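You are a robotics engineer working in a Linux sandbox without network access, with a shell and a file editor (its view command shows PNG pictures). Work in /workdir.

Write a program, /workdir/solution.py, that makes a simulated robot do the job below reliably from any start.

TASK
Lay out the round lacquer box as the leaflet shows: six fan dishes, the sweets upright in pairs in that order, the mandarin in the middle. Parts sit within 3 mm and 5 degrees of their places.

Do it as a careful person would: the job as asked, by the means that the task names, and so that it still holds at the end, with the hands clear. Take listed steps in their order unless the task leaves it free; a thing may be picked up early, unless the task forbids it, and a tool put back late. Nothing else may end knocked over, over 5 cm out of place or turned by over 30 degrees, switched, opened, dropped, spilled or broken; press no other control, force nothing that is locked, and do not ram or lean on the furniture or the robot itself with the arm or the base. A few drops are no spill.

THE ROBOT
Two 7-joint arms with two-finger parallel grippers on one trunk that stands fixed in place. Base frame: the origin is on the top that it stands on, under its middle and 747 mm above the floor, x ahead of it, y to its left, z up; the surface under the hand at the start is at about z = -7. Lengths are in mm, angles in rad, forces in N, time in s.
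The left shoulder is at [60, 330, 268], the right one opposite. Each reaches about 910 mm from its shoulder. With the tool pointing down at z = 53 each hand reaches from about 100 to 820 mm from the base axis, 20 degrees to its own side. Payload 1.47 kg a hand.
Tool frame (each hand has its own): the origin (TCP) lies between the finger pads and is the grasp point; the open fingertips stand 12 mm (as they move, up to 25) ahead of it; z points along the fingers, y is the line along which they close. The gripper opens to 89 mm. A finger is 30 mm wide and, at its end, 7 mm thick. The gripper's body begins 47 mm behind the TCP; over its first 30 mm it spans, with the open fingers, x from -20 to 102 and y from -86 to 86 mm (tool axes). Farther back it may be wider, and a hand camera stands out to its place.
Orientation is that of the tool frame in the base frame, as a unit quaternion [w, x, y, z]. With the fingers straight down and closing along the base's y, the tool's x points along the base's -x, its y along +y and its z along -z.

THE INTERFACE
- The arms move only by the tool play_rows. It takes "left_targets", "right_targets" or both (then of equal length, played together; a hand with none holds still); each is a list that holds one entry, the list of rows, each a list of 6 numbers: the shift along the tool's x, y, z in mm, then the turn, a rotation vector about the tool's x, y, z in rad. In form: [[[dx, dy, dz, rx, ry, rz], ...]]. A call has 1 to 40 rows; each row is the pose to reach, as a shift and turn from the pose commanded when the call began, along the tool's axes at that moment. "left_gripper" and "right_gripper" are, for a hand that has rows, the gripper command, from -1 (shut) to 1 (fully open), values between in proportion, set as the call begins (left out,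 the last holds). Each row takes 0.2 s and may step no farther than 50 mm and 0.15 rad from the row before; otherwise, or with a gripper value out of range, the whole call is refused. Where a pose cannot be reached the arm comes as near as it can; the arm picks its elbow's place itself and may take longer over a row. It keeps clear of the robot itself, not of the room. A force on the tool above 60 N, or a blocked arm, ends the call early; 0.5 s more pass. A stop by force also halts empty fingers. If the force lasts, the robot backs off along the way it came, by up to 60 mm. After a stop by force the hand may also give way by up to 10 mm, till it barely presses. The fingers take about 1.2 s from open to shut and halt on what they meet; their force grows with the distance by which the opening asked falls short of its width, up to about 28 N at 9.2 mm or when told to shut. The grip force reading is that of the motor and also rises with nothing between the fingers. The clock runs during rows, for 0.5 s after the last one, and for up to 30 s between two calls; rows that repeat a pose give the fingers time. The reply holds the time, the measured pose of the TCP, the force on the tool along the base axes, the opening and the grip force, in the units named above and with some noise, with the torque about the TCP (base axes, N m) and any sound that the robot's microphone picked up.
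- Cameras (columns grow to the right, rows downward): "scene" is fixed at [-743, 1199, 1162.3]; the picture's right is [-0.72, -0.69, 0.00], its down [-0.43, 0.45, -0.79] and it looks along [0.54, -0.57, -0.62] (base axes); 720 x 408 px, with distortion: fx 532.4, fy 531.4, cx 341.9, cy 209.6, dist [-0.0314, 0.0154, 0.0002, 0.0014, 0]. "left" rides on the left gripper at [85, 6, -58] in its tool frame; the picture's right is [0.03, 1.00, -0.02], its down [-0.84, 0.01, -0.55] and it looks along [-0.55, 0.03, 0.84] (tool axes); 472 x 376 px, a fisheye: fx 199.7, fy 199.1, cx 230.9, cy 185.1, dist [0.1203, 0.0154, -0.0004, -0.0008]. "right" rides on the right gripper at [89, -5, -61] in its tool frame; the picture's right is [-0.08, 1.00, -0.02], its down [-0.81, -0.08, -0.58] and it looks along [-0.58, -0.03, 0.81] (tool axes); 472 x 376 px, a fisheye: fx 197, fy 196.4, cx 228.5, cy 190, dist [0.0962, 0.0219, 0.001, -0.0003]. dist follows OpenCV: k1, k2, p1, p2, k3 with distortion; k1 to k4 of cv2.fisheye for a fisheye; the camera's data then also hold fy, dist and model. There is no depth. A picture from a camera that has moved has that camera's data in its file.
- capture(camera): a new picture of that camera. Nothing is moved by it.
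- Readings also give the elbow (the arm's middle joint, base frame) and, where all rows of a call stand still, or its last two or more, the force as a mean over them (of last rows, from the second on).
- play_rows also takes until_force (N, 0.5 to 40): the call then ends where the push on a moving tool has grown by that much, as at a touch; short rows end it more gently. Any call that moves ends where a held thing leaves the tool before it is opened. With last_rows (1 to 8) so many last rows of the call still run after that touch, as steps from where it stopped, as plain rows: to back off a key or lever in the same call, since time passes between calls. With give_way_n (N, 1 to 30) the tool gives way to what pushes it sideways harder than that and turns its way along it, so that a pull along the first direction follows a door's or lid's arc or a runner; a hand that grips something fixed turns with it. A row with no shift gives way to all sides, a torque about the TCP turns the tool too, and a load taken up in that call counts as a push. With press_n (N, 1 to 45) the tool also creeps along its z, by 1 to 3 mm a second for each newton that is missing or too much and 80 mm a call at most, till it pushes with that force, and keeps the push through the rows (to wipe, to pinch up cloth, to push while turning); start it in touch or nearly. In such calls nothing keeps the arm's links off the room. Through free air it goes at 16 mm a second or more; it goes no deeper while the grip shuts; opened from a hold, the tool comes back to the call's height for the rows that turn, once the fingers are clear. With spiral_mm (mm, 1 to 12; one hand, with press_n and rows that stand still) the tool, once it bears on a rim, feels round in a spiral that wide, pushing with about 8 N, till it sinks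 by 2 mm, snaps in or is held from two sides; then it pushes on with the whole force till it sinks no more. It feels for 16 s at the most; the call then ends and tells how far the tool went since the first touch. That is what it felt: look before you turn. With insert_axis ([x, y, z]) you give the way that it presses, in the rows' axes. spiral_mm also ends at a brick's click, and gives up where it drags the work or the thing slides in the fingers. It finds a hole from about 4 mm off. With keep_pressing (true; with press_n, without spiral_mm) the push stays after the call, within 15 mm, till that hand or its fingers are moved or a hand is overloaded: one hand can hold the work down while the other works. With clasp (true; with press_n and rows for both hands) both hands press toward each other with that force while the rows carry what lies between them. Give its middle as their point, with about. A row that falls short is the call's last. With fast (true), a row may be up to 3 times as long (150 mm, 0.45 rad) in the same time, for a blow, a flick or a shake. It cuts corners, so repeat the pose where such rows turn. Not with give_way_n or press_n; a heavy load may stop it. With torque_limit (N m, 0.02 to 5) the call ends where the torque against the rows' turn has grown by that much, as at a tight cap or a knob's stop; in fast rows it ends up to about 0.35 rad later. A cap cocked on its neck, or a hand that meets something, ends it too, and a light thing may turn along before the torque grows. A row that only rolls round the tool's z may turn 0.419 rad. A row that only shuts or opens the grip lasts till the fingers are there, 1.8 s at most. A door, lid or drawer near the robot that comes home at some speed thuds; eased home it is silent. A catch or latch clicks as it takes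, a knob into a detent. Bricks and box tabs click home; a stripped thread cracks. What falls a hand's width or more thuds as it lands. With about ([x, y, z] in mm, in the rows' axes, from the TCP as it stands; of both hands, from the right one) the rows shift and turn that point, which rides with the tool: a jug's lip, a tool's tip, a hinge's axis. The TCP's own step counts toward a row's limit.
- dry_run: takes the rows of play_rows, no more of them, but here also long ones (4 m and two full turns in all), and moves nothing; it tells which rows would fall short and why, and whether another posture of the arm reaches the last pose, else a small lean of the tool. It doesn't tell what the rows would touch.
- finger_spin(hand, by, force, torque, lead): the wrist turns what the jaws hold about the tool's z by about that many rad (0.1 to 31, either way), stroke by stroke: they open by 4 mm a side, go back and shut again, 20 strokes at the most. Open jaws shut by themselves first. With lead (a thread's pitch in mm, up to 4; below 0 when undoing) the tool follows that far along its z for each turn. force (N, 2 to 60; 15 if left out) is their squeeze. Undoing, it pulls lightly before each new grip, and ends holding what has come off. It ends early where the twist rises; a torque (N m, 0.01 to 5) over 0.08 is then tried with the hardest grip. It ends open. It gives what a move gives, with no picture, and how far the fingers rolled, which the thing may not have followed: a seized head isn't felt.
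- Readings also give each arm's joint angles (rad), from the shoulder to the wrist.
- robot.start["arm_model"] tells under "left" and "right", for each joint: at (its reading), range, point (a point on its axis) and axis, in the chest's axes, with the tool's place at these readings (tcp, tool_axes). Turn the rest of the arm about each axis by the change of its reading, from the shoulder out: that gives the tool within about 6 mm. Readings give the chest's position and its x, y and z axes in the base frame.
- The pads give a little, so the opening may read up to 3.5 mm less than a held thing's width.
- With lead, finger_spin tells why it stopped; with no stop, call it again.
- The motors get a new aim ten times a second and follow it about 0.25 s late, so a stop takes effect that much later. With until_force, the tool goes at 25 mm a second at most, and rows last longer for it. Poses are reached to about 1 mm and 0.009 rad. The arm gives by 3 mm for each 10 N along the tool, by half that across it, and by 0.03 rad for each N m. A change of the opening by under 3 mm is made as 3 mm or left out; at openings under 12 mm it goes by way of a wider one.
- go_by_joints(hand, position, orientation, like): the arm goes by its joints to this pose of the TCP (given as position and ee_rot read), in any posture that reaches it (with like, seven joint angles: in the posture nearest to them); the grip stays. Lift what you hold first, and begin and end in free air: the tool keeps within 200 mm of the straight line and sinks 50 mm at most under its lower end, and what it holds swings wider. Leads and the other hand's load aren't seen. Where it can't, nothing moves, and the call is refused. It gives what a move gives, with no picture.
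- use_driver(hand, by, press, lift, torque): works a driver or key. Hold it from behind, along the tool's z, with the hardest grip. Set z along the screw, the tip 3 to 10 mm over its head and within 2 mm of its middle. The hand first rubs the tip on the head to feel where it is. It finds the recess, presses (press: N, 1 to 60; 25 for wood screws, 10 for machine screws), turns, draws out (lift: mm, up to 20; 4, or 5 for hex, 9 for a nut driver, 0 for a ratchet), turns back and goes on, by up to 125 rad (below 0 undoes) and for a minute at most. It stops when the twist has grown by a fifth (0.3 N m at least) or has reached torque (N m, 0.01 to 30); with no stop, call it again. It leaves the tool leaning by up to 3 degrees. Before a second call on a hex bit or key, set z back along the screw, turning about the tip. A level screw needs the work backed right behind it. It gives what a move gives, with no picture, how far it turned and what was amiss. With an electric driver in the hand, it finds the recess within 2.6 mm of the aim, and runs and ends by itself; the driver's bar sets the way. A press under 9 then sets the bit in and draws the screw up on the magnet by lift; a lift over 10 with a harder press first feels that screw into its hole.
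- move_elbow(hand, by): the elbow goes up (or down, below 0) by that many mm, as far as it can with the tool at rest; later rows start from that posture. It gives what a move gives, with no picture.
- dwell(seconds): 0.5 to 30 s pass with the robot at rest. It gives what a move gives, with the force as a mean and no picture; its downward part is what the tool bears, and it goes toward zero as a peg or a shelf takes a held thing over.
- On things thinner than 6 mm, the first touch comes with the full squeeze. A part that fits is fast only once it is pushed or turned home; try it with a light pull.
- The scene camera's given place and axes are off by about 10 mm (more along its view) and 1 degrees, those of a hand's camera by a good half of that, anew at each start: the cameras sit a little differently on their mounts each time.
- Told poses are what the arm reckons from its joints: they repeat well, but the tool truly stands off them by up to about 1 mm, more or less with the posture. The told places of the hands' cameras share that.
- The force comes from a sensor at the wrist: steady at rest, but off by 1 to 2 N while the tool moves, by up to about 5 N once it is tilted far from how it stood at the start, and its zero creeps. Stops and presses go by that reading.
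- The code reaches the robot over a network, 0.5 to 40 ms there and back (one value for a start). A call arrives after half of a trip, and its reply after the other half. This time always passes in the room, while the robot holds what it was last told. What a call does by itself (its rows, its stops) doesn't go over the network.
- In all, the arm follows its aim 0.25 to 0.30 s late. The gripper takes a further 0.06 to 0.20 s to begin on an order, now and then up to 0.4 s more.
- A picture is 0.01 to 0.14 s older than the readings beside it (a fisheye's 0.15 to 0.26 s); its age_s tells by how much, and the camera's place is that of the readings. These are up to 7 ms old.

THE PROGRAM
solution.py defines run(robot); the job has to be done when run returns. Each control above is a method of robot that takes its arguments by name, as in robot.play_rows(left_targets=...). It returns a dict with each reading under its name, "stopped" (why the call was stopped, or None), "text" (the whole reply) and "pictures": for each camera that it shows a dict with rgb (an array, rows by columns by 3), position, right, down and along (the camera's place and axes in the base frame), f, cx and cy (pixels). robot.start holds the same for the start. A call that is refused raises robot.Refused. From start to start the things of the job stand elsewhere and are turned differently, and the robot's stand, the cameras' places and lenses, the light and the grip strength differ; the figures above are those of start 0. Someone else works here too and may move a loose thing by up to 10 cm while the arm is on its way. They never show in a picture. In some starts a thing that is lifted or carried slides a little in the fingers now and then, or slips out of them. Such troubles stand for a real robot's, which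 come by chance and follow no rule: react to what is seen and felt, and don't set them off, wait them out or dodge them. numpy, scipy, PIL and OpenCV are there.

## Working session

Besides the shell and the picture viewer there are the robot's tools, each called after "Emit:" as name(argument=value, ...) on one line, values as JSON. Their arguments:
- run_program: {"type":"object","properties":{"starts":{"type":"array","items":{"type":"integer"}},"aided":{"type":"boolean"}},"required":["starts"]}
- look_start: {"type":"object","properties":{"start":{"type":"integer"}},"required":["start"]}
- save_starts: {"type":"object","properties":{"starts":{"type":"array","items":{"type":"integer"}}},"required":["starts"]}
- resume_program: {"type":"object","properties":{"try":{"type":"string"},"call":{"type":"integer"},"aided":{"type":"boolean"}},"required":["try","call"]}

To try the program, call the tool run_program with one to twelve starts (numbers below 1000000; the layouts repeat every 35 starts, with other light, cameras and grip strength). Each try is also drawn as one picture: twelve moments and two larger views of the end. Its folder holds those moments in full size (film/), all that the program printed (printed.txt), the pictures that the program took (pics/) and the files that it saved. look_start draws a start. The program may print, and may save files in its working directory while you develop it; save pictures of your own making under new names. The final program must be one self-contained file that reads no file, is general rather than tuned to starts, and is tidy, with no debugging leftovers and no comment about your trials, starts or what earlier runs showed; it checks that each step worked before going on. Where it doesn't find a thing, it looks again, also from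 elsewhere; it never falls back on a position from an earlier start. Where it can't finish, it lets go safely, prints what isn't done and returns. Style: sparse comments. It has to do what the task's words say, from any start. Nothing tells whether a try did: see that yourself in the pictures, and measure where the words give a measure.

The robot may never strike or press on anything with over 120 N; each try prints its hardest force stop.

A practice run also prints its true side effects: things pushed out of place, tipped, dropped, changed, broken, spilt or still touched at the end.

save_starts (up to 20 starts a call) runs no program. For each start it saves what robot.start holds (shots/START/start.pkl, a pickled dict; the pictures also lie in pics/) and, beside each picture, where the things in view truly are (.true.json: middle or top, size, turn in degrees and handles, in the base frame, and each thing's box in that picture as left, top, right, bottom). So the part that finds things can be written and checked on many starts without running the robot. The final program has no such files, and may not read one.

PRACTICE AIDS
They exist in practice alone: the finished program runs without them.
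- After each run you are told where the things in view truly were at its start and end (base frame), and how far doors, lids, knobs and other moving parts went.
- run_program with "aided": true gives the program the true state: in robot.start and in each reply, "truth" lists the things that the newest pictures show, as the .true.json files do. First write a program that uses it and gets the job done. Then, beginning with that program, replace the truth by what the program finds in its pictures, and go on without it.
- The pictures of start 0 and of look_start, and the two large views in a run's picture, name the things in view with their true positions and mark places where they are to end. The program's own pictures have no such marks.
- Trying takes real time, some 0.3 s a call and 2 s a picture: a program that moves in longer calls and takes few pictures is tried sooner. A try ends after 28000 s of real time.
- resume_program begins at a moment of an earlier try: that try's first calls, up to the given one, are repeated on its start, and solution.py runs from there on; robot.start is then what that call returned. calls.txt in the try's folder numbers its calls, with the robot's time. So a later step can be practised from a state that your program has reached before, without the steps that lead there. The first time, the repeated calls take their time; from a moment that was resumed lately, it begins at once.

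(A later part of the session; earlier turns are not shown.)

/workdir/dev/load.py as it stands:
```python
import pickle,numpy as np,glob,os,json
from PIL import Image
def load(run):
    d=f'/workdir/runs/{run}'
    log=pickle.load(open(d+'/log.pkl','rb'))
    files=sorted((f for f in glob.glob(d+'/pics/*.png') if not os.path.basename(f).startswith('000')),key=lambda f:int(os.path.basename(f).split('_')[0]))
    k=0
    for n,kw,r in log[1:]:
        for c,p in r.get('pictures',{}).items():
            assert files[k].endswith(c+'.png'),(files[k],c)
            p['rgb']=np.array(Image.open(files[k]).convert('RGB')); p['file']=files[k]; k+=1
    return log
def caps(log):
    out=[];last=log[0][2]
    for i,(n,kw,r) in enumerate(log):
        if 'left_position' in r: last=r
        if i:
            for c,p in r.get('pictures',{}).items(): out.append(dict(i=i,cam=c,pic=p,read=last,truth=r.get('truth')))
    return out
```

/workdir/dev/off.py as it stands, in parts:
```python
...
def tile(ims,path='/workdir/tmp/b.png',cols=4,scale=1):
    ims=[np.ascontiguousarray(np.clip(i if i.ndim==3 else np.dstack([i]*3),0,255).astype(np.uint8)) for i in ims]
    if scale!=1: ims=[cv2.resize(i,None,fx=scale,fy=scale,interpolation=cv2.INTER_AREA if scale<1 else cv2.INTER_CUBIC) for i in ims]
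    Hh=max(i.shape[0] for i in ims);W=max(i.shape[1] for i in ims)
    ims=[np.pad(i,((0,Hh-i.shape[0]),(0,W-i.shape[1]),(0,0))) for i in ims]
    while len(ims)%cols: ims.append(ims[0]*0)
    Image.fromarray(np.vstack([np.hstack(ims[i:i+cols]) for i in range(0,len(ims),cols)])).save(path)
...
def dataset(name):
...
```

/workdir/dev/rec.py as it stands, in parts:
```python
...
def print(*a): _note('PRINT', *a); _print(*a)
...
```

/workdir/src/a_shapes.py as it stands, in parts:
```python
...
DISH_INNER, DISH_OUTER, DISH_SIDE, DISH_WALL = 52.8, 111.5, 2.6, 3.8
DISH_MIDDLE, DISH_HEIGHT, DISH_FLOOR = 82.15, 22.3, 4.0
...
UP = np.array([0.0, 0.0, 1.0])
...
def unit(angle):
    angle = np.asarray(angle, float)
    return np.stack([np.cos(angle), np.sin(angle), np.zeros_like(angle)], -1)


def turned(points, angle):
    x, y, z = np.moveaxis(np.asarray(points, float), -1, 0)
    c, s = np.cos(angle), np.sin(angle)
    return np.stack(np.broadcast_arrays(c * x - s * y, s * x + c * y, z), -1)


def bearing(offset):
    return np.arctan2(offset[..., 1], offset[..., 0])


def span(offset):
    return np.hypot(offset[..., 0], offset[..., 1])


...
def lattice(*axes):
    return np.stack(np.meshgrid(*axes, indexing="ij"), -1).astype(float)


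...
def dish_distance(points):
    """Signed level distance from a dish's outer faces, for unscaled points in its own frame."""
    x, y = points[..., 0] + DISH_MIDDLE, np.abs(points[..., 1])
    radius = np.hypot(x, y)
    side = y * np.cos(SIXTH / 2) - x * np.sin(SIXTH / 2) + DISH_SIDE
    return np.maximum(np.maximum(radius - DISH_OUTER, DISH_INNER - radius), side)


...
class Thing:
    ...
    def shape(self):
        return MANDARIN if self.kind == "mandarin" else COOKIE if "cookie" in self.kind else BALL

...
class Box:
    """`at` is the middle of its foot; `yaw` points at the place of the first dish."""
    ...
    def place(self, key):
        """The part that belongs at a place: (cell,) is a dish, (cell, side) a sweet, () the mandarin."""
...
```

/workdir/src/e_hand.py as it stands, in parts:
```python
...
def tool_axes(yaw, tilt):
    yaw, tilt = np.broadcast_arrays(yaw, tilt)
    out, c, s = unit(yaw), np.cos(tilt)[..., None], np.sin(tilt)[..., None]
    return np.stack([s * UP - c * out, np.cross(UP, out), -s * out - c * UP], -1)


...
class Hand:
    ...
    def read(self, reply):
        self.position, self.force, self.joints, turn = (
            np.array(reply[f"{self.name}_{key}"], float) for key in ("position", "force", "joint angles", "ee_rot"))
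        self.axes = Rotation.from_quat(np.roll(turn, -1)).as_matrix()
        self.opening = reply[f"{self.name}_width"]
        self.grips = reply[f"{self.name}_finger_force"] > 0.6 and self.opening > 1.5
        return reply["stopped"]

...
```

```bash
cd /workdir && ls runs/017_start75 runs/017_start75/film; cat runs/021_start*/notes.txt | grep ' X ' | cut -c1-220 | head -30
```

```text
runs/017_start75:
calls.txt
film
film.png
log.pkl
notes.txt
pics
printed.txt
solution.py

runs/017_start75/film:
00_0s.png
01_36s.png
02_92s.png
03_136s.png
04_195s.png
05_316s.png
06_434s.png
07_665s.png
08_777s.png
09_910s.png
10_1120s.png
11_1250s.png
85/p22 X scale 1.06
111/p28 X sesam q3: |h-0.4 2.6/1.0 2.6/0.5 0.97 d0.0/0.8 [-0.5 -0.3] |h-0.5 -3.2/1.2! 3.2/0.7 1.00 d2.7/-0.1 [ 0.6 -0.3] F[0.  0.3 0.1] pad10.2 moved [-0.2  3.2] E[1.2 2.  0.8]
136/p34 X sesam q2: |h-0.3 2.0/0.1 2.0/0.1 1.00 d0.2/0.0 [ 0.1 -0.5] |h0.4 2.0/0.6 2.0/0.0 1.00 d1.7/-0.1 [-0.1 -0.5] F[-0.1  0.4 -0.1] pad10.3 moved [-0.1  3. ] E[-0.4  1.   0.8]
163/p40 X green q3: |h-0.1 2.6/0.8 2.6/0.3 0.86 d0.0/0.0 [-0.2 -0.7] |h0.4 0.6/5.0! 1.5/1.1! 0.57 d4.0/6.1 [-0.2 -0. ] F[-0.2  0.5 -0.1] pad10.2 moved [0.3 3.4] E[0.2 1.  0.8]
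188/p46 X green q2: |h-0.3 2.3/0.6 2.3/0.7 1.00 d0.1/-0.1 [-0.2  0.6] |h-0.0 2.0/0.4 2.0/0.7 0.92 d2.2/-0.1 [-0.2 -0.3] F[-0.2  0.3 -0.2] pad10.3 moved [-0.7  2.8] E[0.9 1.7 0.8]
218/p52 X cocoa q3: |h0.1 2.7/0.8 2.7/0.3 1.00 d-0.3/0.1 [0.1 0.6] |h0.9 2.7/0.2 2.7/0.3 1.00 d0.7/-0.2 [0.1 0.4] top-0.8 F[0.  0.4 0.9] hand[ 0.2  2.5 -0.9] moved [-0.7  0.8] E[-0.1  0.6  0.8]
247/p58 X cocoa q2: |h-0.8 1.5/0.2 1.5/0.6 1.00 d0.1/0.0 [0.3 0. ] |h0.1 1.5/0.2! 1.5/0.6 1.00 d1.9/-0.3 [0.4 0.3] top-0.5 F[-0.8  0.1  3.1] hand[ 0.2  2.8 -1.6] moved [-1.3  0.9] E[1.4 1.6 0.8]
273/p64 X rose  q3: |h-0.4 2.6/0.2! 2.6/0.6 1.00 d-0.2/0.8 [-0.3  0.7] |h0.6 2.3/1.1 2.3/0.4 1.00 d0.6/-0.3 [-0.1  1. ] F[-0.2  0.5 -0.2] pad10.8 moved [-0.   3.9] E[0.8 0.1 0.8]
298/p70 X rose  q2: |h-0.8 1.2/0.4! 1.5/0.5 1.00 d0.2/-0.2 [-0.3  1.1] |h-0.0 2.3/0.9 2.3/0.4 1.00 d1.7/-0.4 [-0.   0.3] F[-0.2  0.5 -0.1] pad10.5 moved [1.5 4.1] E[1.5 0.3 0.8]
328/p76 X almon q3: |h0.3 2.7/0.5 3.3/0.4 0.83 d-0.4/0.1 [-0.  0.] |h-0.0 2.7/0.6 2.7/0.8 0.87 d2.1/-0.5 [-2.1  0.8] top-0.7 F[-0.2  0.7  1. ] hand[-0.3  2.7 -1.1] moved [-2.1  1.1] E[-0.   1.1  0.8]
357/p82 X almon q2: |h-0.2 1.5/0.9 1.5/0.7 1.00 d-0.6/0.3 [ 3.1 -0.5] |h-0.5 1.5/0.2 1.5/0.5 0.69 d2.9/-0.3 [-5.3  2.1] top-0.8 F[-0.1  0.5  0.8] hand[ 0.3  2.4 -1.7] moved [-0.3  1.6] 
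383/p88 X taro  q3: |h-0.1 3.2/1.2 3.2/0.6 1.00 d-0.3/0.4 [-0.3  0. ] |h0.3 2.6/0.8 2.6/0.8 1.00 d1.2/-0.4 [ 1.  -0.4] F[-0.3  0.3 -0.3] pad10.3 moved [-0.2  3. ] 
408/p94 X taro  q2: |h0.2 1.5/0.6 1.5/0.4 1.00 d0.0/-0.5 [-0.8  0.5] |h-0.0 1.5/0.6! 2.0/0.5 1.00 d1.6/-0.3 [-0.   0.3] F[-0.3  0.3 -0.1] pad11.0 moved [-0.1  2.3] 
88/p22 X scale 1.01
114/p28 X sesam q3: |h0.0 -6.5/0.0! 2.8/0.4 1.00 d0.1/-0.2 [ 0.2 -0.7] |h0.2 2.8/1.3 2.8/0.4 1.00 d1.4/-0.4 [ 0.5 -0.6] F[0.2 0.1 0.2] pad9.8 moved [-0.4  2. ] E[0.5 0.1 0.5]
139/p34 X sesam q2: |h-0.0 1.5/0.2 1.5/0.3 1.00 d-0.3/-0.4 [ 0.7 -0.5] |h-0.0 1.5/0.8 1.5/0.4 1.00 d2.1/-0.3 [-0.2 -0.9] F[0.4 0.2 0.1] pad9.4 moved [-0.1  2.9] E[ 0.1 -0.3  0.5]
164/p40 X green q3: |h0.2 2.8/1.5 2.8/1.1 1.00 d-0.2/-0.4 [-0.3 -1.1] |h-0.2 2.8/0.7 2.8/0.5 1.00 d2.0/-0.5 [-0.5 -0.3] F[0.4 0.  0.1] pad9.8 moved [0.1 2.4] E[-1.3 -0.2  0.5]
189/p46 X green q2: |h0.7 -5.2/1.4! 1.5/0.1 0.94 d-0.7/-0.3 [-0.3 -1.1] |h0.6 2.1/0.9 2.1/0.6 1.00 d1.7/-0.4 [-0.3  0.6] F[ 0.3 -0.1  0.4] pad9.1 moved [0.6 2.5] E[ 1.6 -0.8  0.5]
219/p52 X cocoa q3: |h0.4 3.2/0.8 3.2/0.9 1.00 d-0.3/0.5 [ 0.2 -0.3] |h-0.1 2.9/0.5 2.9/0.4 1.00 d2.0/-0.2 [-0.1 -0. ] top-0.6 F[ 0.2 -0.1  0.6] hand[ 0.4  2.5 -1.5] moved [-0.4  1. ] E[ 0.  -0.6  0.5]
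248/p58 X cocoa q2: |h-0.4 0.6/1.1! 1.6/0.8 1.00 d-0.3/-0.2 [0.  0.7] |h-0.6 2.2/0.0! 2.2/0.2 0.55 d1.9/0.0 [-0.  -0.4] top-0.6 F[ 0.  -0.1  1.3] hand[ 0.7  2.7 -2. ] moved [-1.3  1.4] E[ 0.5 -1.3  0.5]
273/p64 X rose  q3: |h-0.7 2.8/1.1 2.8/0.2 1.00 d0.2/-0.4 [ 0.3 -0. ] |h-0.6 2.8/0.9 2.8/1.3 1.00 d2.2/-0.4 [ 0.2 -0.1] F[ 0.2 -0.2 -0.2] pad10.0 moved [-0.2  3.3] E[-0.9 -0.8  0.5]
298/p70 X rose  q2: |h0.3 1.5/0.8 1.5/0.7 0.94 d0.0/-0.2 [0.6 0.3] |h-0.0 1.8/1.0! 1.8/0.3 1.00 d2.0/-0.4 [-0.2  0.1] F[0.3 0.  0.2] pad9.2 moved [0.1 4. ] E[-0.2 -1.   0.5]
328/p76 X almon q3: |h-0.1 2.9/1.2 2.9/0.1 0.80 d-0.5/0.6 [ 0.1 -0.1] |h0.1 2.9/0.1! 2.9/0.5 0.77 d1.8/-0.4 [-0.5 -1.6] top-0.7 F[ 0.2 -0.2  1. ] hand[-0.6  3.3 -1.5] moved [-0.4 -0.1] E[-0.4 -1.7  0.5]
357/p82 X almon q2: |h-0.6 1.6/0.4 1.6/0.7 1.00 d0.0/-0.8 [1.  0.5] |h-0.1 1.6/0.9 1.6/0.7 1.00 d2.2/-0.2 [-0.2 -0.8] top-1.0 F[ 0.2 -0.1  1.8] hand[-0.1  3.6 -1.5] moved [-0.3  0.7] 
385/p88 X taro  q3: |h0.0 2.8/0.7 2.8/0.6 1.00 d-0.2/1.3 [-0.  -0.6] |h-0.2 2.8/1.3 2.8/0.8 1.00 d2.3/-0.2 [0.  0.5] F[ 0.2 -0.3  0.1] pad10.0 moved [0.3 2.4] 
410/p94 X taro  q2: |h-0.1 1.8/0.2! 1.8/1.2 0.85 d0.5/-0.3 [0.2 0.5] |h-0.1 1.8/0.3 1.8/0.5 0.79 d2.1/-0.2 [ 0.  -0.5] F[ 0.  -0.5  0.4] pad9.7 moved [0.1 2.2] 
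85/p22 X scale 1.06
113/p28 X sesam q3: |h0.4 3.1/1.0 3.1/0.5 1.00 d-0.1/0.4 [-0.6  0.2] |h0.1 2.7/0.5 2.7/0.2 1.00 d1.7/0.1 [-0.4 -0.2] F[-0.1 -0.1  0.2] pad10.2 moved [0.4 4.1] E[ 0.4 -0.4  0.8]
138/p34 X sesam q2: |h0.4 1.5/0.3! 1.5/0.1 1.00 d-0.5/0.3 [-0.2  0.7] |h0.5 2.4/0.8 2.4/0.4 1.00 d1.7/-0.1 [-0.1  1.5] F[-0.1 -0.2  0. ] pad11.0 moved [-0.4  3.8] E[1.5 0.  0.8]
163/p40 X green q3: |h0.3 3.1/0.5 3.1/0.7 1.00 d-0.2/0.7 [ 0.1 -0.8] |h-0.1 2.7/0.4 2.7/0.4 1.00 d2.0/0.0 [-0.3 -0.8] F[0.1 0.  0.4] pad10.9 moved [-0.   1.9] E[1.6 0.8 0.8]
```

View /workdir/start0/pics/000_scene.png

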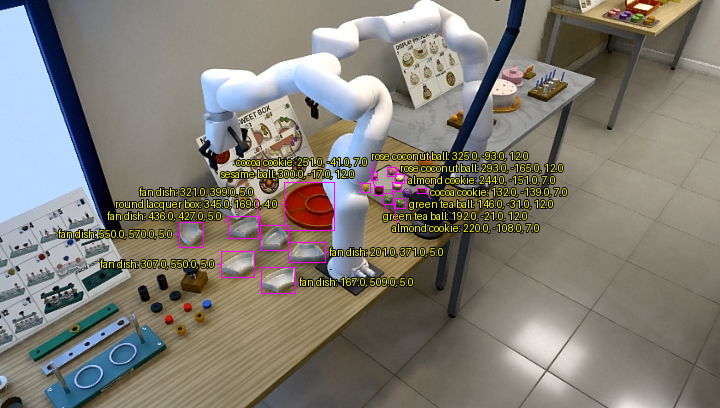

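```bash
cd /workdir && W=130 ./nt 017_start74 85 330 | grep -v ' track' | head -90
```

```text
98/p28 detect dish (array([353.4, 191. , 0.]), 650) unseen ssggccrraattm ['d1.12E[-0.6 -0.8 0.5] -0.6deg', 'd1.10E[-0.8 -1.3 0.5] 
98/p28 detect mandarin (array([353.4, 191. , 0.]), 650) unseen ssggccrraatt ['m1.00[585. -81.8 -0.]']
99/p28 dry [263.3 -168.9 151.2 4.6 0.3] right hand would fall short: row 7, 8 (row 7: the arm would meet the robot's body; short b
107/p30 detect sesame ball (array([230.2, -105.9, 0.]), 170) unseen ['c1.00E[0.2 -0.9 1.]', 'c0.92E[-1.2 0.6 1.]', 't1.00[242.6 -1
109/p30 PLAN dish left 0.31 [313.2 418.1 34.2 4.5 0.] (2,) [415.2 233.8 41.7 5.6 0.] [0. 1. -34.2] 14.00
114/p31 lower -0.14 [0.1 0. 0.2] None
115/p31 grip 46.28 56.80 26.00 [-0.1 0. 0.6]
118/p32 in_hand 0.80 fit [-0.2 0.1 0.] true [0.2 0.5 0.2] E[-0.6 -0.1 -0.2] -0.2deg
118/p32 box True 0.97 E[0.7 -0.5 0.7] 0.9deg
120/p32 lower 0.03 [-0.1 -0.2 -0.2] None
122/p32 lower 1.53 [0. -0.2 0.6] stop4 
127/p33 box True 0.90 E[-0.3 -0.7 0.2] 1.0deg
127/p33 MISS dish (2,) 0.40
128/p33 PLAN dish left 0.38 [219.1 510.3 34.2 3.4 0.] (1,) [421.8 158.5 41.3 4.7 0.] [0. 1. -34.2] 14.00
133/p34 lower 0.26 [-0.2 0.1 0.] None
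134/p34 grip 46.28 56.80 28.00 [-0.2 -0.1 0.5]
137/p35 in_hand 0.87 fit [-0.1 0.7 -0.] true [-0. 0.2 -0.2] E[0. -0. 0.2] 0.1deg
137/p35 box True 0.82 E[-0.7 -0.1 0.8] 0.8deg
139/p35 lower -0.64 [0.1 -0.2 -0.2] None
141/p35 lower 1.36 [-0.2 -0.1 0.3] stop4 
146/p36 box True 0.90 E[-0.8 -0.4 0.2] 0.8deg
146/p36 MISS dish (1,) 0.20
147/p36 PLAN dish left 0.46 [450.8 428.6 34.2 5.6 0.] (5,) [291.5 147.7 41.3 6. 0.] [0. -1. -34.2] 14.00
154/p37 lower 0.66 [0. -0.3 0.] None
155/p37 grip 46.28 56.80 25.50 [0.5 -0.4 -0.1]
160/p38 in_hand 0.72 fit [0.4 0. 0.] true [1.5 -0.1 -0.4] E[-0.7 1.1 0.4] -0.9deg
160/p38 box True 0.79 E[-0.1 0.4 -0.3] 0.3deg
162/p38 lower 0.41 [0.2 -0.3 0.] None
164/p38 lower 2.41 [0. 0. 0.5] stop4 
169/p39 box True 0.83 E[-0.1 0. -0.4] 1.0deg
169/p39 MISS dish (5,) 0.30
170/p39 PLAN dish left 0.52 [462.8 534.2 34.2 4. 0.] (0,) [360.4 116.2 40.8 3.8 0.] [0. 1. -34.2] 14.00
177/p40 lower 0.36 [-0.3 0.3 -0.3] None
178/p40 grip 46.28 56.80 28.10 [-0.3 0. 0.3]
183/p41 in_hand 0.82 fit [-0.4 1.1 -0.] true [-1. 0.6 -0.7] E[-0.9 0.2 0.7] 0.2deg
183/p41 box True 0.81 E[-1.3 0.3 -0.2] 0.7deg
185/p41 lower 0.68 [-0.1 0.2 -0.2] None
187/p41 lower 1.98 [0.2 -0.4 0.3] stop3 
192/p42 box True 0.85 E[-1.3 -0.1 -0.3] 0.6deg
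192/p42 MISS dish (0,) 0.50
193/p42 PLAN dish left 0.51 [318.1 565.1 34.2 0.6 0.] (3,) [346.7 265.8 40.8 3.4 0.] [0. -1. -34.2] 14.00
198/p43 lower 0.76 [0. 0. -0.2] None
199/p43 grip 46.28 56.80 24.50 [0.3 -0.2 0.3]
202/p44 in_hand 0.69 fit [0.3 0.7 -0.] true [0.5 -0.8 -0.3] E[0.5 -0.9 0.3] -0.1deg
202/p44 box True 0.89 E[-0.4 -0.4 -0.1] 0.7deg
204/p44 lower -0.61 [-0.2 -0.3 -0.1] None
206/p44 lower 2.29 [0. -0.4 0.2] stop3 
211/p45 box True 0.91 E[-0.5 -0.5 -0.3] -0.2deg
211/p45 MISS dish (3,) 0.50
213/p45 dry [374.1 39.5 148.4 4.4 0.2] right hand would fall short: row 7, 8, 9, 10, 11, 12, 13 (row 7: joint 7 at its end (1 is a
214/p45 dry [374.1 39.5 148.4 4.4 0.2] right hand would fall short: row 7, 8, 9, 10, 11, 12, 13 (row 7: joint 7 at its end (1 is a
215/p45 PLAN dish left 4.68 [152.7 191.1 36.8 5.9 0.3] None [191.7 111.5 36.8 5.7 0.3] [-24.5 -27.7 -36.8] 14.00
220/p46 lower -0.06 [-1.1 -0.2 0.1] None
221/p46 grip -5.36 4.40 25.70 [-1. -0.2 0.1]
224/p47 in_hand 0.69 fit [0.1 0.7 0.] true [-0.4 0.6 -0.6] E[-0.4 -0.4 0.6] -0.2deg TILT1
226/p47 lower 0.10 [-1. -0.1 0.1] None
228/p47 lower 1.60 [-1.1 -0.4 0.4] stop4 
232/p47 PLAN dish left 0.53 [163. 135.8 34.2 2.9 0.] (4,) [285.4 222.4 40.9 4.7 0.] [0. -1. -34.2] 14.00
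240/p48 lower -0.34 [-0.2 0.2 -0.1] None
241/p48 grip 46.28 56.80 25.50 [0.1 0. 0.5]
244/p49 in_hand 0.73 fit [0.2 0.3 -0.] true [-0. 0.3 -0.2] E[-0.3 0. 0.2] -0.3deg
244/p49 box True 0.89 E[-0.6 -0.4 -0.4] -0.3deg
246/p49 lower -0.13 [0.1 0. -0.6] None
248/p49 lower 2.47 [-0.2 -0.2 0.3] stop3 
253/p50 box True 0.91 E[-0.5 -0.3 -0.2] -0.0deg
253/p50 MISS dish (4,) 0.70
255/p50 PLAN sesame ball right 3.07 [119.4 -117.7 35.3 2.4 0.] (0, -1) [349.4 113.5 41.6 2.1 0.] [7. 0. -31.2] 14.00
261/p51 lower -0.04 [0.1 -0.7 0.3] None
262/p51 grip 21.32 23.50 5.50 [0.2 -0.6 0.8]
265/p52 in_hand 1.00 fit [-0. 0.4 -0.] true [-0.5 -0.5 -1.7] E[-0.5 -0.4 1.7]
265/p52 box True 0.86 E[-1.1 0.1 0.6] 0.0deg
268/p52 lower 2.96 [0.2 -0.1 0.8] stop4
269/p53 in_hand 0.92 fit [-3.3 2.3 0.] true [0.1 -0.6 -1.2] E[3.4 -0.8 1.2]
273/p53 lower 3.16 [-0.3 -0.3 0.9] stop4
274/p54 in_hand 1.00 fit [-1.3 0.9 0.] true [3.4 -0.7 -0.4] E[3.8 -0.9 0.4]
278/p54 lower 2.96 [-0.2 0.1 0.5] stop4
283/p55 box True 0.86 E[-0.5 -0. 0.5] 1.0deg
290/p57 box True 0.80 E[-0.6 0.3 -0.] 0.9deg
290/p57 MISS sesam (0, -1) inf
297/p59 detect sesame ball (array([338.1, 114.5, 10.3]), 150) unseen ['c1.00E[0.5 0.2 1.]', 't1.00[242.6 -105.3 4.2]', 't1.00[319.
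300/p59 PLAN sesame ball left 3.96 [353.3 127.8 42.3 3.7 0.] (0, -1) [348.2 115. 41.5 3.7 0.] [7. 0. -31.2] 14.00
305/p60 lower 0.40 [0. 0. -0.2] None
306/p60 grip 21.32 26.00 9.90 [0. -0.2 -0.1]
309/p61 in_hand 0.97 fit [0.9 4.6 0.] true [1.1 2.1 -0.8] E[1. 2. 0.8] TILT1
309/p61 box True 0.71 E[-0.5 0.3 0.1] -0.3deg
312/p61 lower 10.41 [-0.2 -0.2 0.8] stop3 
313/p62 in_hand 0.94 fit [0.8 4.5 0.] true [0.1 2.5 0.7] E[0. 2.5 -0.7]
317/p62 lower 10.11 [-0.3 -0.2 -0.2] stop4 
318/p63 in_hand 1.00 fit [1.1 4.6 0.] true [0.4 2.7 0.2] E[0.2 2.6 -0.2] TILT1
322/p63 lower 9.81 [0. 0. -0.2] stop4 
```

```bash
cd /workdir && W=130 ./nt 017_start75 85 620 | grep -E 'PLAN|PRINT|MISS|STOP|box False' | head -70
```

```text
107/p30 PLAN dish right 1.08 [444.1 -68.8 34.3 0.6 0.] (5,) [259.7 -342. 41.8 2.1 0.] [0. 1. -34.3] 14.00
116/p31 STOP the arm fell short [-0.2 0.1 -0.2]
116/p31 PRINT Trying again: the arm fell short
125/p31 PLAN dish left 1.18 [170.1 36.9 36.8 5.7 0.2] (5,) [258.2 -338.9 44.4 3.3 0.2] [-3.5 1. -36.8] 14.00
145/p34 MISS dish (5,) 0.50
149/p34 PLAN dish right 0.36 [163.6 -118.8 34.3 2.3 0.] (3,) [333.6 -230.8 41.4 2.7 0.] [0. -1. -34.3] 14.00
167/p37 MISS dish (3,) 0.20
168/p37 PLAN dish right 0.37 [356.6 -118.8 34.3 0.9 0.] (2,) [397. -274.8 41.2 1.9 0.] [0. -1. -34.3] 14.00
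186/p40 MISS dish (2,) 0.30
187/p40 PLAN dish right 0.43 [443.7 -68.7 34.3 0.6 0.] (4,) [265. -264.1 40.6 0.7 0.] [0. 1. -34.3] 14.00
235/p42 PRINT Trying again: the dish does not go into its cell
241/p42 PLAN dish right 0.40 [443.7 -69.1 34.3 0.5 0.] (4,) [266.9 -264.2 41. 0.7 0.] [0. 1. -34.3] 14.00
250/p44 box False 0.25 E[-4. -2.5 -0.5] -0.4deg
250/p44 PRINT Trying again: the box is not where it was
262/p46 box False 0.23 E[-4. -2.5 -0.5] -0.4deg
263/p46 PLAN dish right 0.44 [279.6 11.5 34.3 0.5 0.] (1,) [398.3 -346.1 40.7 1. 0.] [0. -1. -34.3] 14.00
310/p48 PRINT Trying again: the dish does not go into its cell
316/p48 PLAN dish right 0.40 [279.1 11.1 34.3 0.5 0.] (1,) [398.1 -345.1 40.7 1. 0.] [0. -1. -34.3] 14.00
325/p50 box False 0.21 E[-1.9 -3.1 -0.7] 0.7deg
325/p50 PRINT Trying again: the box is not where it was
338/p52 PLAN dish right 0.48 [443.5 -69.1 34.3 3.7 0.] (4,) [272.4 -257.5 40.5 3.8 0.] [0. -1. -34.3] 14.00
356/p55 MISS dish (4,) 0.20
357/p55 PLAN dish right 0.44 [279. 10.8 34.3 3.6 0.] (1,) [400.1 -343.2 41. 4.2 0.] [0. 1. -34.3] 14.00
375/p58 MISS dish (1,) 0.50
376/p58 PLAN dish right 0.65 [595.4 -1.5 34.3 2.2 0.] (0,) [331.1 -376.5 40.4 3.3 0.] [0. 1. -34.3] 14.00
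398/p61 MISS dish (0,) 0.60
399/p61 PLAN sesame ball right 1.86 [247. -632.9 35.6 3.4 0.] (0, 1) [342.1 -378.4 41.3 3.4 0.] [-7. 0. -31.4] 14.00
428/p66 MISS sesam (0, 1) 0.40
429/p66 PLAN sesame ball right 3.18 [360.9 -578.6 35.6 2.1 0.] (0, -1) [320.6 -377.1 41.1 3.1 0.] [7. 0. -31.4] 14.00
455/p71 MISS sesam (0, -1) 0.50
456/p71 PLAN green tea ball right 1.99 [267.1 -528.6 35.6 4.3 0.] (1, 1) [407.9 -333.2 41.1 4.3 0.] [-7. 0. -31.4] 14.00
489/p78 MISS green (1, 1) inf
498/p80 PLAN green tea ball right 2.54 [191.3 -567.6 36.6 2.9 0.2] (1, 1) [409.2 -329.6 42.2 1.1 0.2] [2.7 0. -32.3] 14.00
515/p84 MISS green (1, 1) 0.70
516/p84 PLAN green tea ball right 2.42 [440.6 -425. 31.4 0.5 0.] (1, -1) [395.9 -350.5 41.1 4.1 0.] [7. 0. -31.4] 14.00
521/p85 PRINT Trying again: the fingers met something beside the green tea ball
525/p85 PLAN green tea ball right 5.26 [456. -419.5 31.4 0.2 0.] (1, -1) [395.9 -350.5 41.1 0.9 0.] [-7. 0. -31.4] 14.00
530/p86 PRINT Trying again: the fingers met something beside the green tea ball
538/p86 PLAN green tea ball right 5.41 [444.1 -418.1 32.5 2.8 0.7] (1, -1) [387.8 -360. 42.3 4. 0.7] [-5.5 0. -32.5] 14.00
544/p87 PRINT Trying again: the fingers met something beside the green tea ball
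546/p87 PLAN green tea ball right 2.39 [441.4 -417.5 31.4 6. 0.] (1, -1) [395.9 -350.5 41.1 4.1 0.] [7. 0. -31.4] 14.00
548/p87 STOP the arm fell short [-0.3 -0.2 0.5]
548/p87 STOP the arm fell short [-0.3 -0.2 0.5]
548/p87 PRINT Trying again: the arm fell short
554/p87 PLAN green tea ball right 5.15 [445.6 -422. 33.1 3.9 0.5] (1, -1) [390.3 -357.8 42.9 4.1 0.5] [-2.2 0. -33.1] 14.00
559/p88 PRINT Trying again: the fingers met something beside the green tea ball
565/p88 PLAN green tea ball right 5.29 [445.7 -421.1 33.1 3.2 0.5] (1, -1) [390.3 -357.8 42.9 4.1 0.5] [-2.2 0. -33.1] 14.00
570/p89 PRINT Trying again: the fingers met something beside the green tea ball
572/p89 PLAN green tea ball right 2.35 [440.8 -416.4 31.4 6. 0.] (1, -1) [395.9 -350.5 41.1 4.1 0.] [7. 0. -31.4] 14.00
577/p90 PRINT Trying again: the fingers met something beside the green tea ball
580/p90 PLAN green tea ball right 5.66 [446.5 -424.1 32.5 3.6 0.7] (1, -1) [387.8 -360. 42.3 4. 0.7] [-5.5 0. -32.5] 14.00
604/p94 PRINT Trying again: something is in the way of the green tea ball
611/p94 PLAN green tea ball right 3.42 [445.5 -420.9 32.3 0.4 0.2] (1, -1) [392.3 -354.8 42.1 4.1 0.2] [2.7 0. -32.3] 14.00
```

```bash
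cd /workdir && cat > tmp/q1.py <<'E'
exec(open('/workdir/dev/off.py').read())
D=dataset('017_start75')
V=D.views
tile([V[i-1].rgb for i in (73,76,78,79,80,82,85,94)],cols=4,scale=0.8)
E
python tmp/q1.py; W=150 ./nt 017_start75 456 500
```

```text
456/p71 PLAN green tea ball right 1.99 [267.1 -528.6 35.6 4.3 0.] (1, 1) [407.9 -333.2 41.1 4.3 0.] [-7. 0. -31.4] 14.00
458/p72 track green True 0.79 2.29 E[0.9 1.1 0.6]
458/p72 track cocoa True 1.00 2.04 E[1.2 0.6 0.6]
458/p72 track almon True 0.68 1.08 E[-0.3 -3.2 0.6]
458/p72 track almon True 1.00 2.08 
460/p72 lower 0.41 [-0.3 0.1 0.2] None
461/p72 grip 21.84 24.80 9.50 [-0.4 0. 0.1]
464/p73 in_hand 1.00 fit [1.9 0.8 -0.] true [0.9 0.3 -0.1] E[-0.1 0.5 0.1]
464/p73 box True 0.92 E[-0.3 -0.5 -0.8] 0.5deg
467/p73 lower 4.00 [-0.2 -0.1 0.7] stop4
468/p74 in_hand 0.91 fit [0.8 0.4 0.] true [1. -0.1 -0.3] E[0.4 0.7 0.3]
472/p74 lower 4.10 [-0.4 -0.1 0.6] stop4
473/p75 in_hand 0.82 fit [0.7 1.1 0.] true [0.8 0.3 -0.1] E[-0. 0.6 0.1]
477/p75 lower 4.00 [-0.3 -0.1 0.6] stop4
482/p76 box True 0.75 E[-0.3 -0. -1.2] 0.6deg
482/p76 track green False 0.63 23.02 E[0.1 2.4 -58.9] TILT1
489/p78 box True 0.74 E[-0.2 0.3 -1.1] 0.7deg
489/p78 track green False 0.59 19.87 
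489/p78 MISS green (1, 1) inf
496/p80 detect green tea ball (array([410.3, -327.2, 9.9]), 150) unseen ['c1.00E[0.4 -0.9 0.6]', 'c1.00E[1.2 0.6 0.6]', 't0.95[137.6 -574.3 4.3]', 'g0
497/p80 dry [358.5 -445.4 75.8 4.3 0.] right hand would fall short: row 10, 11, 12 (row 10: joint 2, 7 at its end (1 is at the shoulder); short by 20.
498/p80 PLAN green tea ball right 2.54 [191.3 -567.6 36.6 2.9 0.2] (1, 1) [409.2 -329.6 42.2 1.1 0.2] [2.7 0. -32.3] 14.00
```

View /workdir/tmp/b.png

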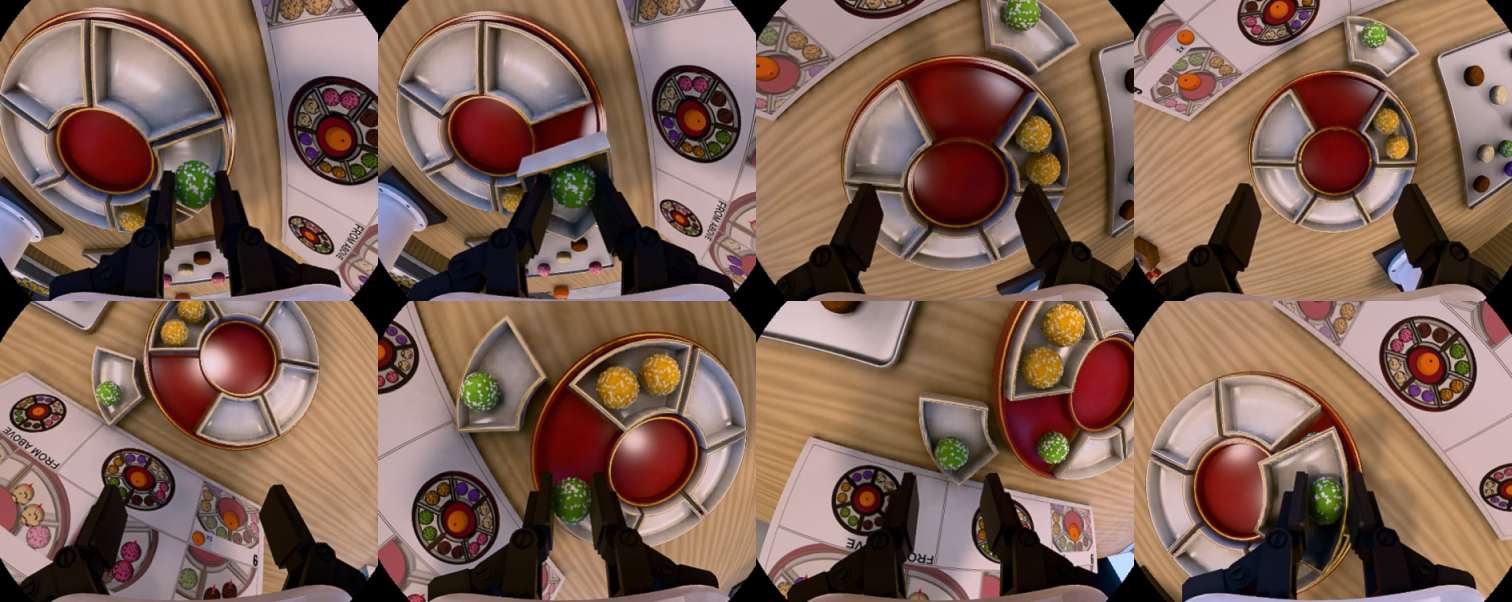

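```bash
cd /workdir && cat > tmp/q2.py <<'E'
exec(open('/workdir/dev/off.py').read())
def fing(opening):
    tip,half=0,opening/2
    xs=np.linspace(-15,15,21)
    pad=np.concatenate([lattice(xs,[half,half+7.2],[0]).reshape(-1,3),lattice([-15,15],[half,half+7.2],-np.arange(1,25,1.0)).reshape(-1,3)])
    rib=lattice(np.linspace(-7.5,7.5,7),half+np.linspace(7.2,13.8,5),[-8.2]).reshape(-1,3)
    return pad,rib
def lev(d,P):
    l=turned(P-d.at,-d.yaw)/d.scale
    g=(-dish_distance(l)-DISH_WALL)*d.scale
    return np.where(l[...,2]<DISH_HEIGHT+0.3,g,9).min(-1)
for s in (0.917,1.0):
  B=Box(np.zeros(3),0,s)
  for cell,name in((0,'ball'),(2,'cookie')):
    d=B.place((cell,)); t=B.place((cell,1)); n=B.place((cell,-1)); w=t.shape.width*s
    def ngap(P):
        z=(P[...,2]-n.at[2])/s; r=span(P-n.at)
        rad=np.where(z<17.3,16,-9) if name=='cookie' else np.interp(z,[0,8,13,16,19,23,27],[8,14.5,15,14.2,12.6,9,0])
        return (r-rad*s).min(-1)
    for tilt in (0,0.2,0.35,0.5,0.65):
      for second in (0,1):
        best=[]
        pad,rib=fing(w+1.5)
        for flip in(-1,1):
         for ask in np.radians(np.arange(-40,41,2.5)):
          yaw=t.yaw+flip*np.pi/2+ask; A=tool_axes(yaw,tilt)
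          for al in np.arange(-10,10.1,1):
            P=[(p*[1,k,1]-[al,0,0])@A.T for p in(pad,rib) for k in(1,-1)]
            h=18.3*s+0.0-P[2][:,2].min()
            if h>18.3*s-7.7: continue
            for inw in np.arange(0,5.1,0.5):
              for tg in (-1,0,1,2):
                c=t.at-inw*unit(t.yaw)+tg*unit(t.yaw+np.pi/2)+h*UP
                Q=sorted([p+c for p in P[:2]],key=lambda p:span(p).mean())
                gi,go,gn=lev(d,Q[0]),lev(d,Q[1]),min(ngap(Q[0]),ngap(Q[1])) if second else 9
                best.append((min(gi,go+0.75,gn+0.5,2.5)-0.12*np.hypot(inw,tg),gi,go,gn,np.degrees(ask),al,inw,tg,h))
        b=max(best); print(s,name,'tilt',tilt,'2nd' if second else '1st','in %.1f out %.1f nb %.1f ask %.0f al %.0f inw %.1f tg %.0f h %.1f'%b[1:],flush=True)
E
timeout 560 python tmp/q2.py
```

```text
0.917 ball tilt 0 1st in 1.7 out 0.6 nb 9.0 ask -7 al 10 inw 2.0 tg 0 h 8.6
0.917 ball tilt 0 2nd in 1.7 out 0.6 nb 2.6 ask -7 al 10 inw 2.0 tg 0 h 8.6
0.917 ball tilt 0.2 1st in 1.3 out 0.9 nb 9.0 ask -7 al -10 inw 2.5 tg -1 h 8.2
0.917 ball tilt 0.2 2nd in 1.3 out 0.9 nb 2.9 ask -7 al -10 inw 2.5 tg -1 h 8.2
0.917 ball tilt 0.35 1st in 1.0 out 0.7 nb 9.0 ask -5 al -10 inw 3.0 tg -1 h 8.2
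0.917 ball tilt 0.35 2nd in 1.0 out 0.7 nb 4.1 ask -5 al -10 inw 3.0 tg -1 h 8.2
0.917 ball tilt 0.5 1st in 1.1 out 0.2 nb 9.0 ask 0 al -10 inw 2.5 tg -1 h 8.4
0.917 ball tilt 0.5 2nd in 1.1 out 0.2 nb 5.6 ask 0 al -10 inw 2.5 tg -1 h 8.4
0.917 ball tilt 0.65 1st in 1.2 out 0.8 nb 9.0 ask 2 al -10 inw 3.0 tg -1 h 8.7
0.917 ball tilt 0.65 2nd in 1.2 out 0.8 nb 10.1 ask 2 al -10 inw 3.0 tg -1 h 8.7
0.917 cookie tilt 0 1st in 0.8 out -0.3 nb 9.0 ask -7 al 10 inw 2.0 tg 0 h 8.6
0.917 cookie tilt 0 2nd in 0.8 out -0.3 nb 2.4 ask -7 al 10 inw 2.0 tg 0 h 8.6
0.917 cookie tilt 0.2 1st in 0.4 out -0.1 nb 9.0 ask -7 al -10 inw 2.5 tg -1 h 8.2
0.917 cookie tilt 0.2 2nd in 0.4 out -0.1 nb 2.4 ask -7 al -10 inw 2.5 tg -1 h 8.2
0.917 cookie tilt 0.35 1st in 0.2 out -0.2 nb 9.0 ask -5 al -10 inw 3.0 tg -1 h 8.2
0.917 cookie tilt 0.35 2nd in 0.2 out -0.2 nb 3.9 ask -5 al -10 inw 3.0 tg -1 h 8.2
0.917 cookie tilt 0.5 1st in 0.4 out -0.2 nb 9.0 ask 0 al -10 inw 3.0 tg -1 h 8.4
0.917 cookie tilt 0.5 2nd in 0.4 out -0.2 nb 8.3 ask 0 al -10 inw 3.0 tg -1 h 8.4
0.917 cookie tilt 0.65 1st in 0.6 out -0.2 nb 9.0 ask 0 al -10 inw 2.5 tg -1 h 8.7
0.917 cookie tilt 0.65 2nd in 0.6 out -0.2 nb 9.4 ask 0 al -10 inw 2.5 tg -1 h 8.7
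1.0 ball tilt 0 1st in 2.4 out 1.6 nb 9.0 ask -7 al 9 inw 2.5 tg -1 h 10.1
1.0 ball tilt 0 2nd in 2.4 out 1.6 nb 4.3 ask -7 al 9 inw 2.5 tg -1 h 10.1
1.0 ball tilt 0.2 1st in 2.4 out 1.5 nb 9.0 ask -7 al -10 inw 2.5 tg -1 h 9.8
1.0 ball tilt 0.2 2nd in 2.4 out 1.5 nb 4.4 ask -7 al -10 inw 2.5 tg -1 h 9.8
1.0 ball tilt 0.35 1st in 2.1 out 1.6 nb 9.0 ask -5 al -10 inw 3.0 tg -1 h 9.7
1.0 ball tilt 0.35 2nd in 2.1 out 1.6 nb 5.7 ask -5 al -10 inw 3.0 tg -1 h 9.7
1.0 ball tilt 0.5 1st in 2.1 out 1.5 nb 9.0 ask 0 al -10 inw 3.0 tg -1 h 9.9
1.0 ball tilt 0.5 2nd in 2.1 out 1.5 nb 7.6 ask 0 al -10 inw 3.0 tg -1 h 9.9
1.0 ball tilt 0.65 1st in 2.3 out 1.5 nb 9.0 ask 2 al -10 inw 3.0 tg -1 h 10.3
1.0 ball tilt 0.65 2nd in 2.3 out 1.5 nb 12.0 ask 2 al -10 inw 3.0 tg -1 h 10.3
1.0 cookie tilt 0 1st in 1.4 out 0.7 nb 9.0 ask -7 al 9 inw 2.5 tg -1 h 10.1
1.0 cookie tilt 0 2nd in 1.4 out 0.7 nb 4.0 ask -7 al 9 inw 2.5 tg -1 h 10.1
1.0 cookie tilt 0.2 1st in 1.4 out 0.5 nb 9.0 ask -7 al -10 inw 2.5 tg -1 h 9.8
1.0 cookie tilt 0.2 2nd in 1.4 out 0.5 nb 3.7 ask -7 al -10 inw 2.5 tg -1 h 9.8
1.0 cookie tilt 0.35 1st in 1.2 out 0.6 nb 9.0 ask -5 al -10 inw 3.0 tg -1 h 9.7
1.0 cookie tilt 0.35 2nd in 1.2 out 0.6 nb 5.4 ask -5 al -10 inw 3.0 tg -1 h 9.7
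1.0 cookie tilt 0.5 1st in 1.5 out 0.5 nb 9.0 ask 0 al -10 inw 3.0 tg -1 h 9.9
1.0 cookie tilt 0.5 2nd in 1.5 out 0.5 nb 10.0 ask 0 al -10 inw 3.0 tg -1 h 9.9
1.0 cookie tilt 0.65 1st in 1.5 out 0.9 nb 9.0 ask 0 al -10 inw 3.0 tg -1 h 10.3
1.0 cookie tilt 0.65 2nd in 1.5 out 0.9 nb 11.4 ask 0 al -10 inw 3.0 tg -1 h 10.3
```

```bash
cd /workdir && cat > tmp/q1.py <<'E'
exec(open('/workdir/dev/off.py').read())
D=dataset('017_start75'); L=D.log
for i in range(473,484):
    n,k,r=L[i]
    if 'right_position' in r: print(i,n,k.get('right_gripper') and (k['right_gripper']+1)*44.35,r['right_position'],r['right_width'],r['right_finger_force'],r['right_force'],r['stopped'])
    if r.get('truth'):
        for t in r['truth']:
            if 'centre' in t and np.hypot(t['centre'][0]-400,t['centre'][1]+335)<30 or 'box' in t['name']: print('   ',t['name'],t['centre'],t['yaw'],t['tilt'],t['foot_top_z'])
q=L[477][2]['right_ee_rot']; R=Rotation.from_quat(np.roll(q,-1)).as_matrix(); print(np.degrees(bearing(R[:,1])))
V=D.views
tile([V[i-1].rgb[130:330,130:340] for i in (74,75,76)],cols=3,scale=2.4)
E
python tmp/q1.py
```

```text
    round lacquer box [336.0, -300.0, -1.0] -94.0 0 [-10.0, 8.0]
    fan dish [399.0, -341.0, 8.0] -123.0 0 [-2.0, 19.0]
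    green tea ball [411.0, -329.0, 17.0] 55.0 0 [4.0, 30.0]
474 play_rows None [407.9, -333.7, 38.1] 24.5 10.3 [-0.4, -0.1, 0.0] None
    round lacquer box [336.0, -300.0, -1.0] -94.0 0 [-10.0, 8.0]
    fan dish [399.0, -341.0, 8.0] -123.0 0 [-2.0, 19.0]
    green tea ball [410.0, -329.0, 19.0] 55.0 0 [6.0, 32.0]
475 play_rows None [408.0, -333.7, 38.1] 24.5 10.6 [-0.3, -0.1, 0.2] None
    round lacquer box [336.0, -300.0, -1.0] -94.0 0 [-10.0, 8.0]
    fan dish [399.0, -341.0, 8.0] -123.0 0 [-2.0, 19.0]
    green tea ball [410.0, -329.0, 19.0] 55.0 0 [6.0, 32.0]
476 play_rows None [407.9, -333.6, 36.1] 24.5 10.1 [-0.3, -0.2, 0.8] stopped in row 5 (right hand): the force on the tool changed by as much as was asked; the commanded pose now lies on the row's line, as far along as the tool got
    round lacquer box [336.0, -300.0, -1.0] -94.0 0 [-10.0, 8.0]
    fan dish [399.0, -341.0, 8.0] -123.0 0 [-2.0, 19.0]
    green tea ball [411.0, -329.0, 17.0] 54.0 0 [4.0, 30.0]
477 play_rows None [408.2, -333.6, 36.1] 24.5 10.7 [-0.3, -0.1, 0.6] stopped in row 4 (right hand): the force on the tool changed by as much as was asked; the commanded pose now lies on the row's line, as far along as the tool got
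    round lacquer box [336.0, -300.0, -1.0] -94.0 0 [-10.0, 8.0]
    fan dish [399.0, -341.0, 8.0] -123.0 0 [-2.0, 19.0]
    green tea ball [411.0, -329.0, 17.0] 54.0 0 [4.0, 30.0]
478 play_rows 29.33894280516835 [407.1, -333.3, 35.8] 29.2 0.1 [-0.4, -0.3, 0.3] None
    round lacquer box [336.0, -300.0, -1.0] -94.0 0 [-10.0, 8.0]
    fan dish [398.0, -340.0, 8.0] -123.0 0 [-2.0, 19.0]
    green tea ball [410.0, -329.0, 14.0] 51.0 0 [2.0, 27.0]
479 play_rows None [407.3, -333.5, 49.7] 29.2 0.0 [-0.3, 0.0, -0.3] None
    round lacquer box [336.0, -300.0, -1.0] -94.0 0 [-10.0, 8.0]
    fan dish [398.0, -341.0, 22.0] -123.0 0 [12.0, 33.0]
    green tea ball [410.0, -329.0, 28.0] 51.0 0 [15.0, 41.0]
480 play_rows None [407.0, -334.6, 92.4] 29.2 0.0 [-0.4, 0.2, -0.2] None
    round lacquer box [336.0, -300.0, -1.0] -94.0 0 [-10.0, 8.0]
    fan dish [398.0, -341.0, 65.0] -123.0 0 [54.0, 75.0]
    green tea ball [410.0, -330.0, 71.0] 52.0 0 [58.0, 84.0]
481 play_rows 42.33894280516836 [407.0, -334.6, 92.2] 42.5 0.0 [-0.5, 0.1, -0.3] None
    round lacquer box [336.0, -300.0, -1.0] -94.0 0 [-10.0, 8.0]
    fan dish [397.0, -341.0, 66.0] -123.0 1 [55.0, 77.0]
    green tea ball [410.0, -330.0, 72.0] 52.0 1 [59.0, 85.0]
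    round lacquer box [336.0, -300.0, -1.0] -94.0 0 [-10.0, 8.0]
    fan dish [397.0, -341.0, 66.0] -123.0 1 [55.0, 77.0]
    green tea ball [410.0, -330.0, 72.0] 52.0 1 [59.0, 85.0]
    round lacquer box [336.0, -300.0, -1.0] -94.0 0 [-10.0, 8.0]
    fan dish [397.0, -341.0, 66.0] -123.0 1 [55.0, 77.0]
    green tea ball [410.0, -330.0, 72.0] 52.0 1 [59.0, 85.0]
-25.73415297513523
```

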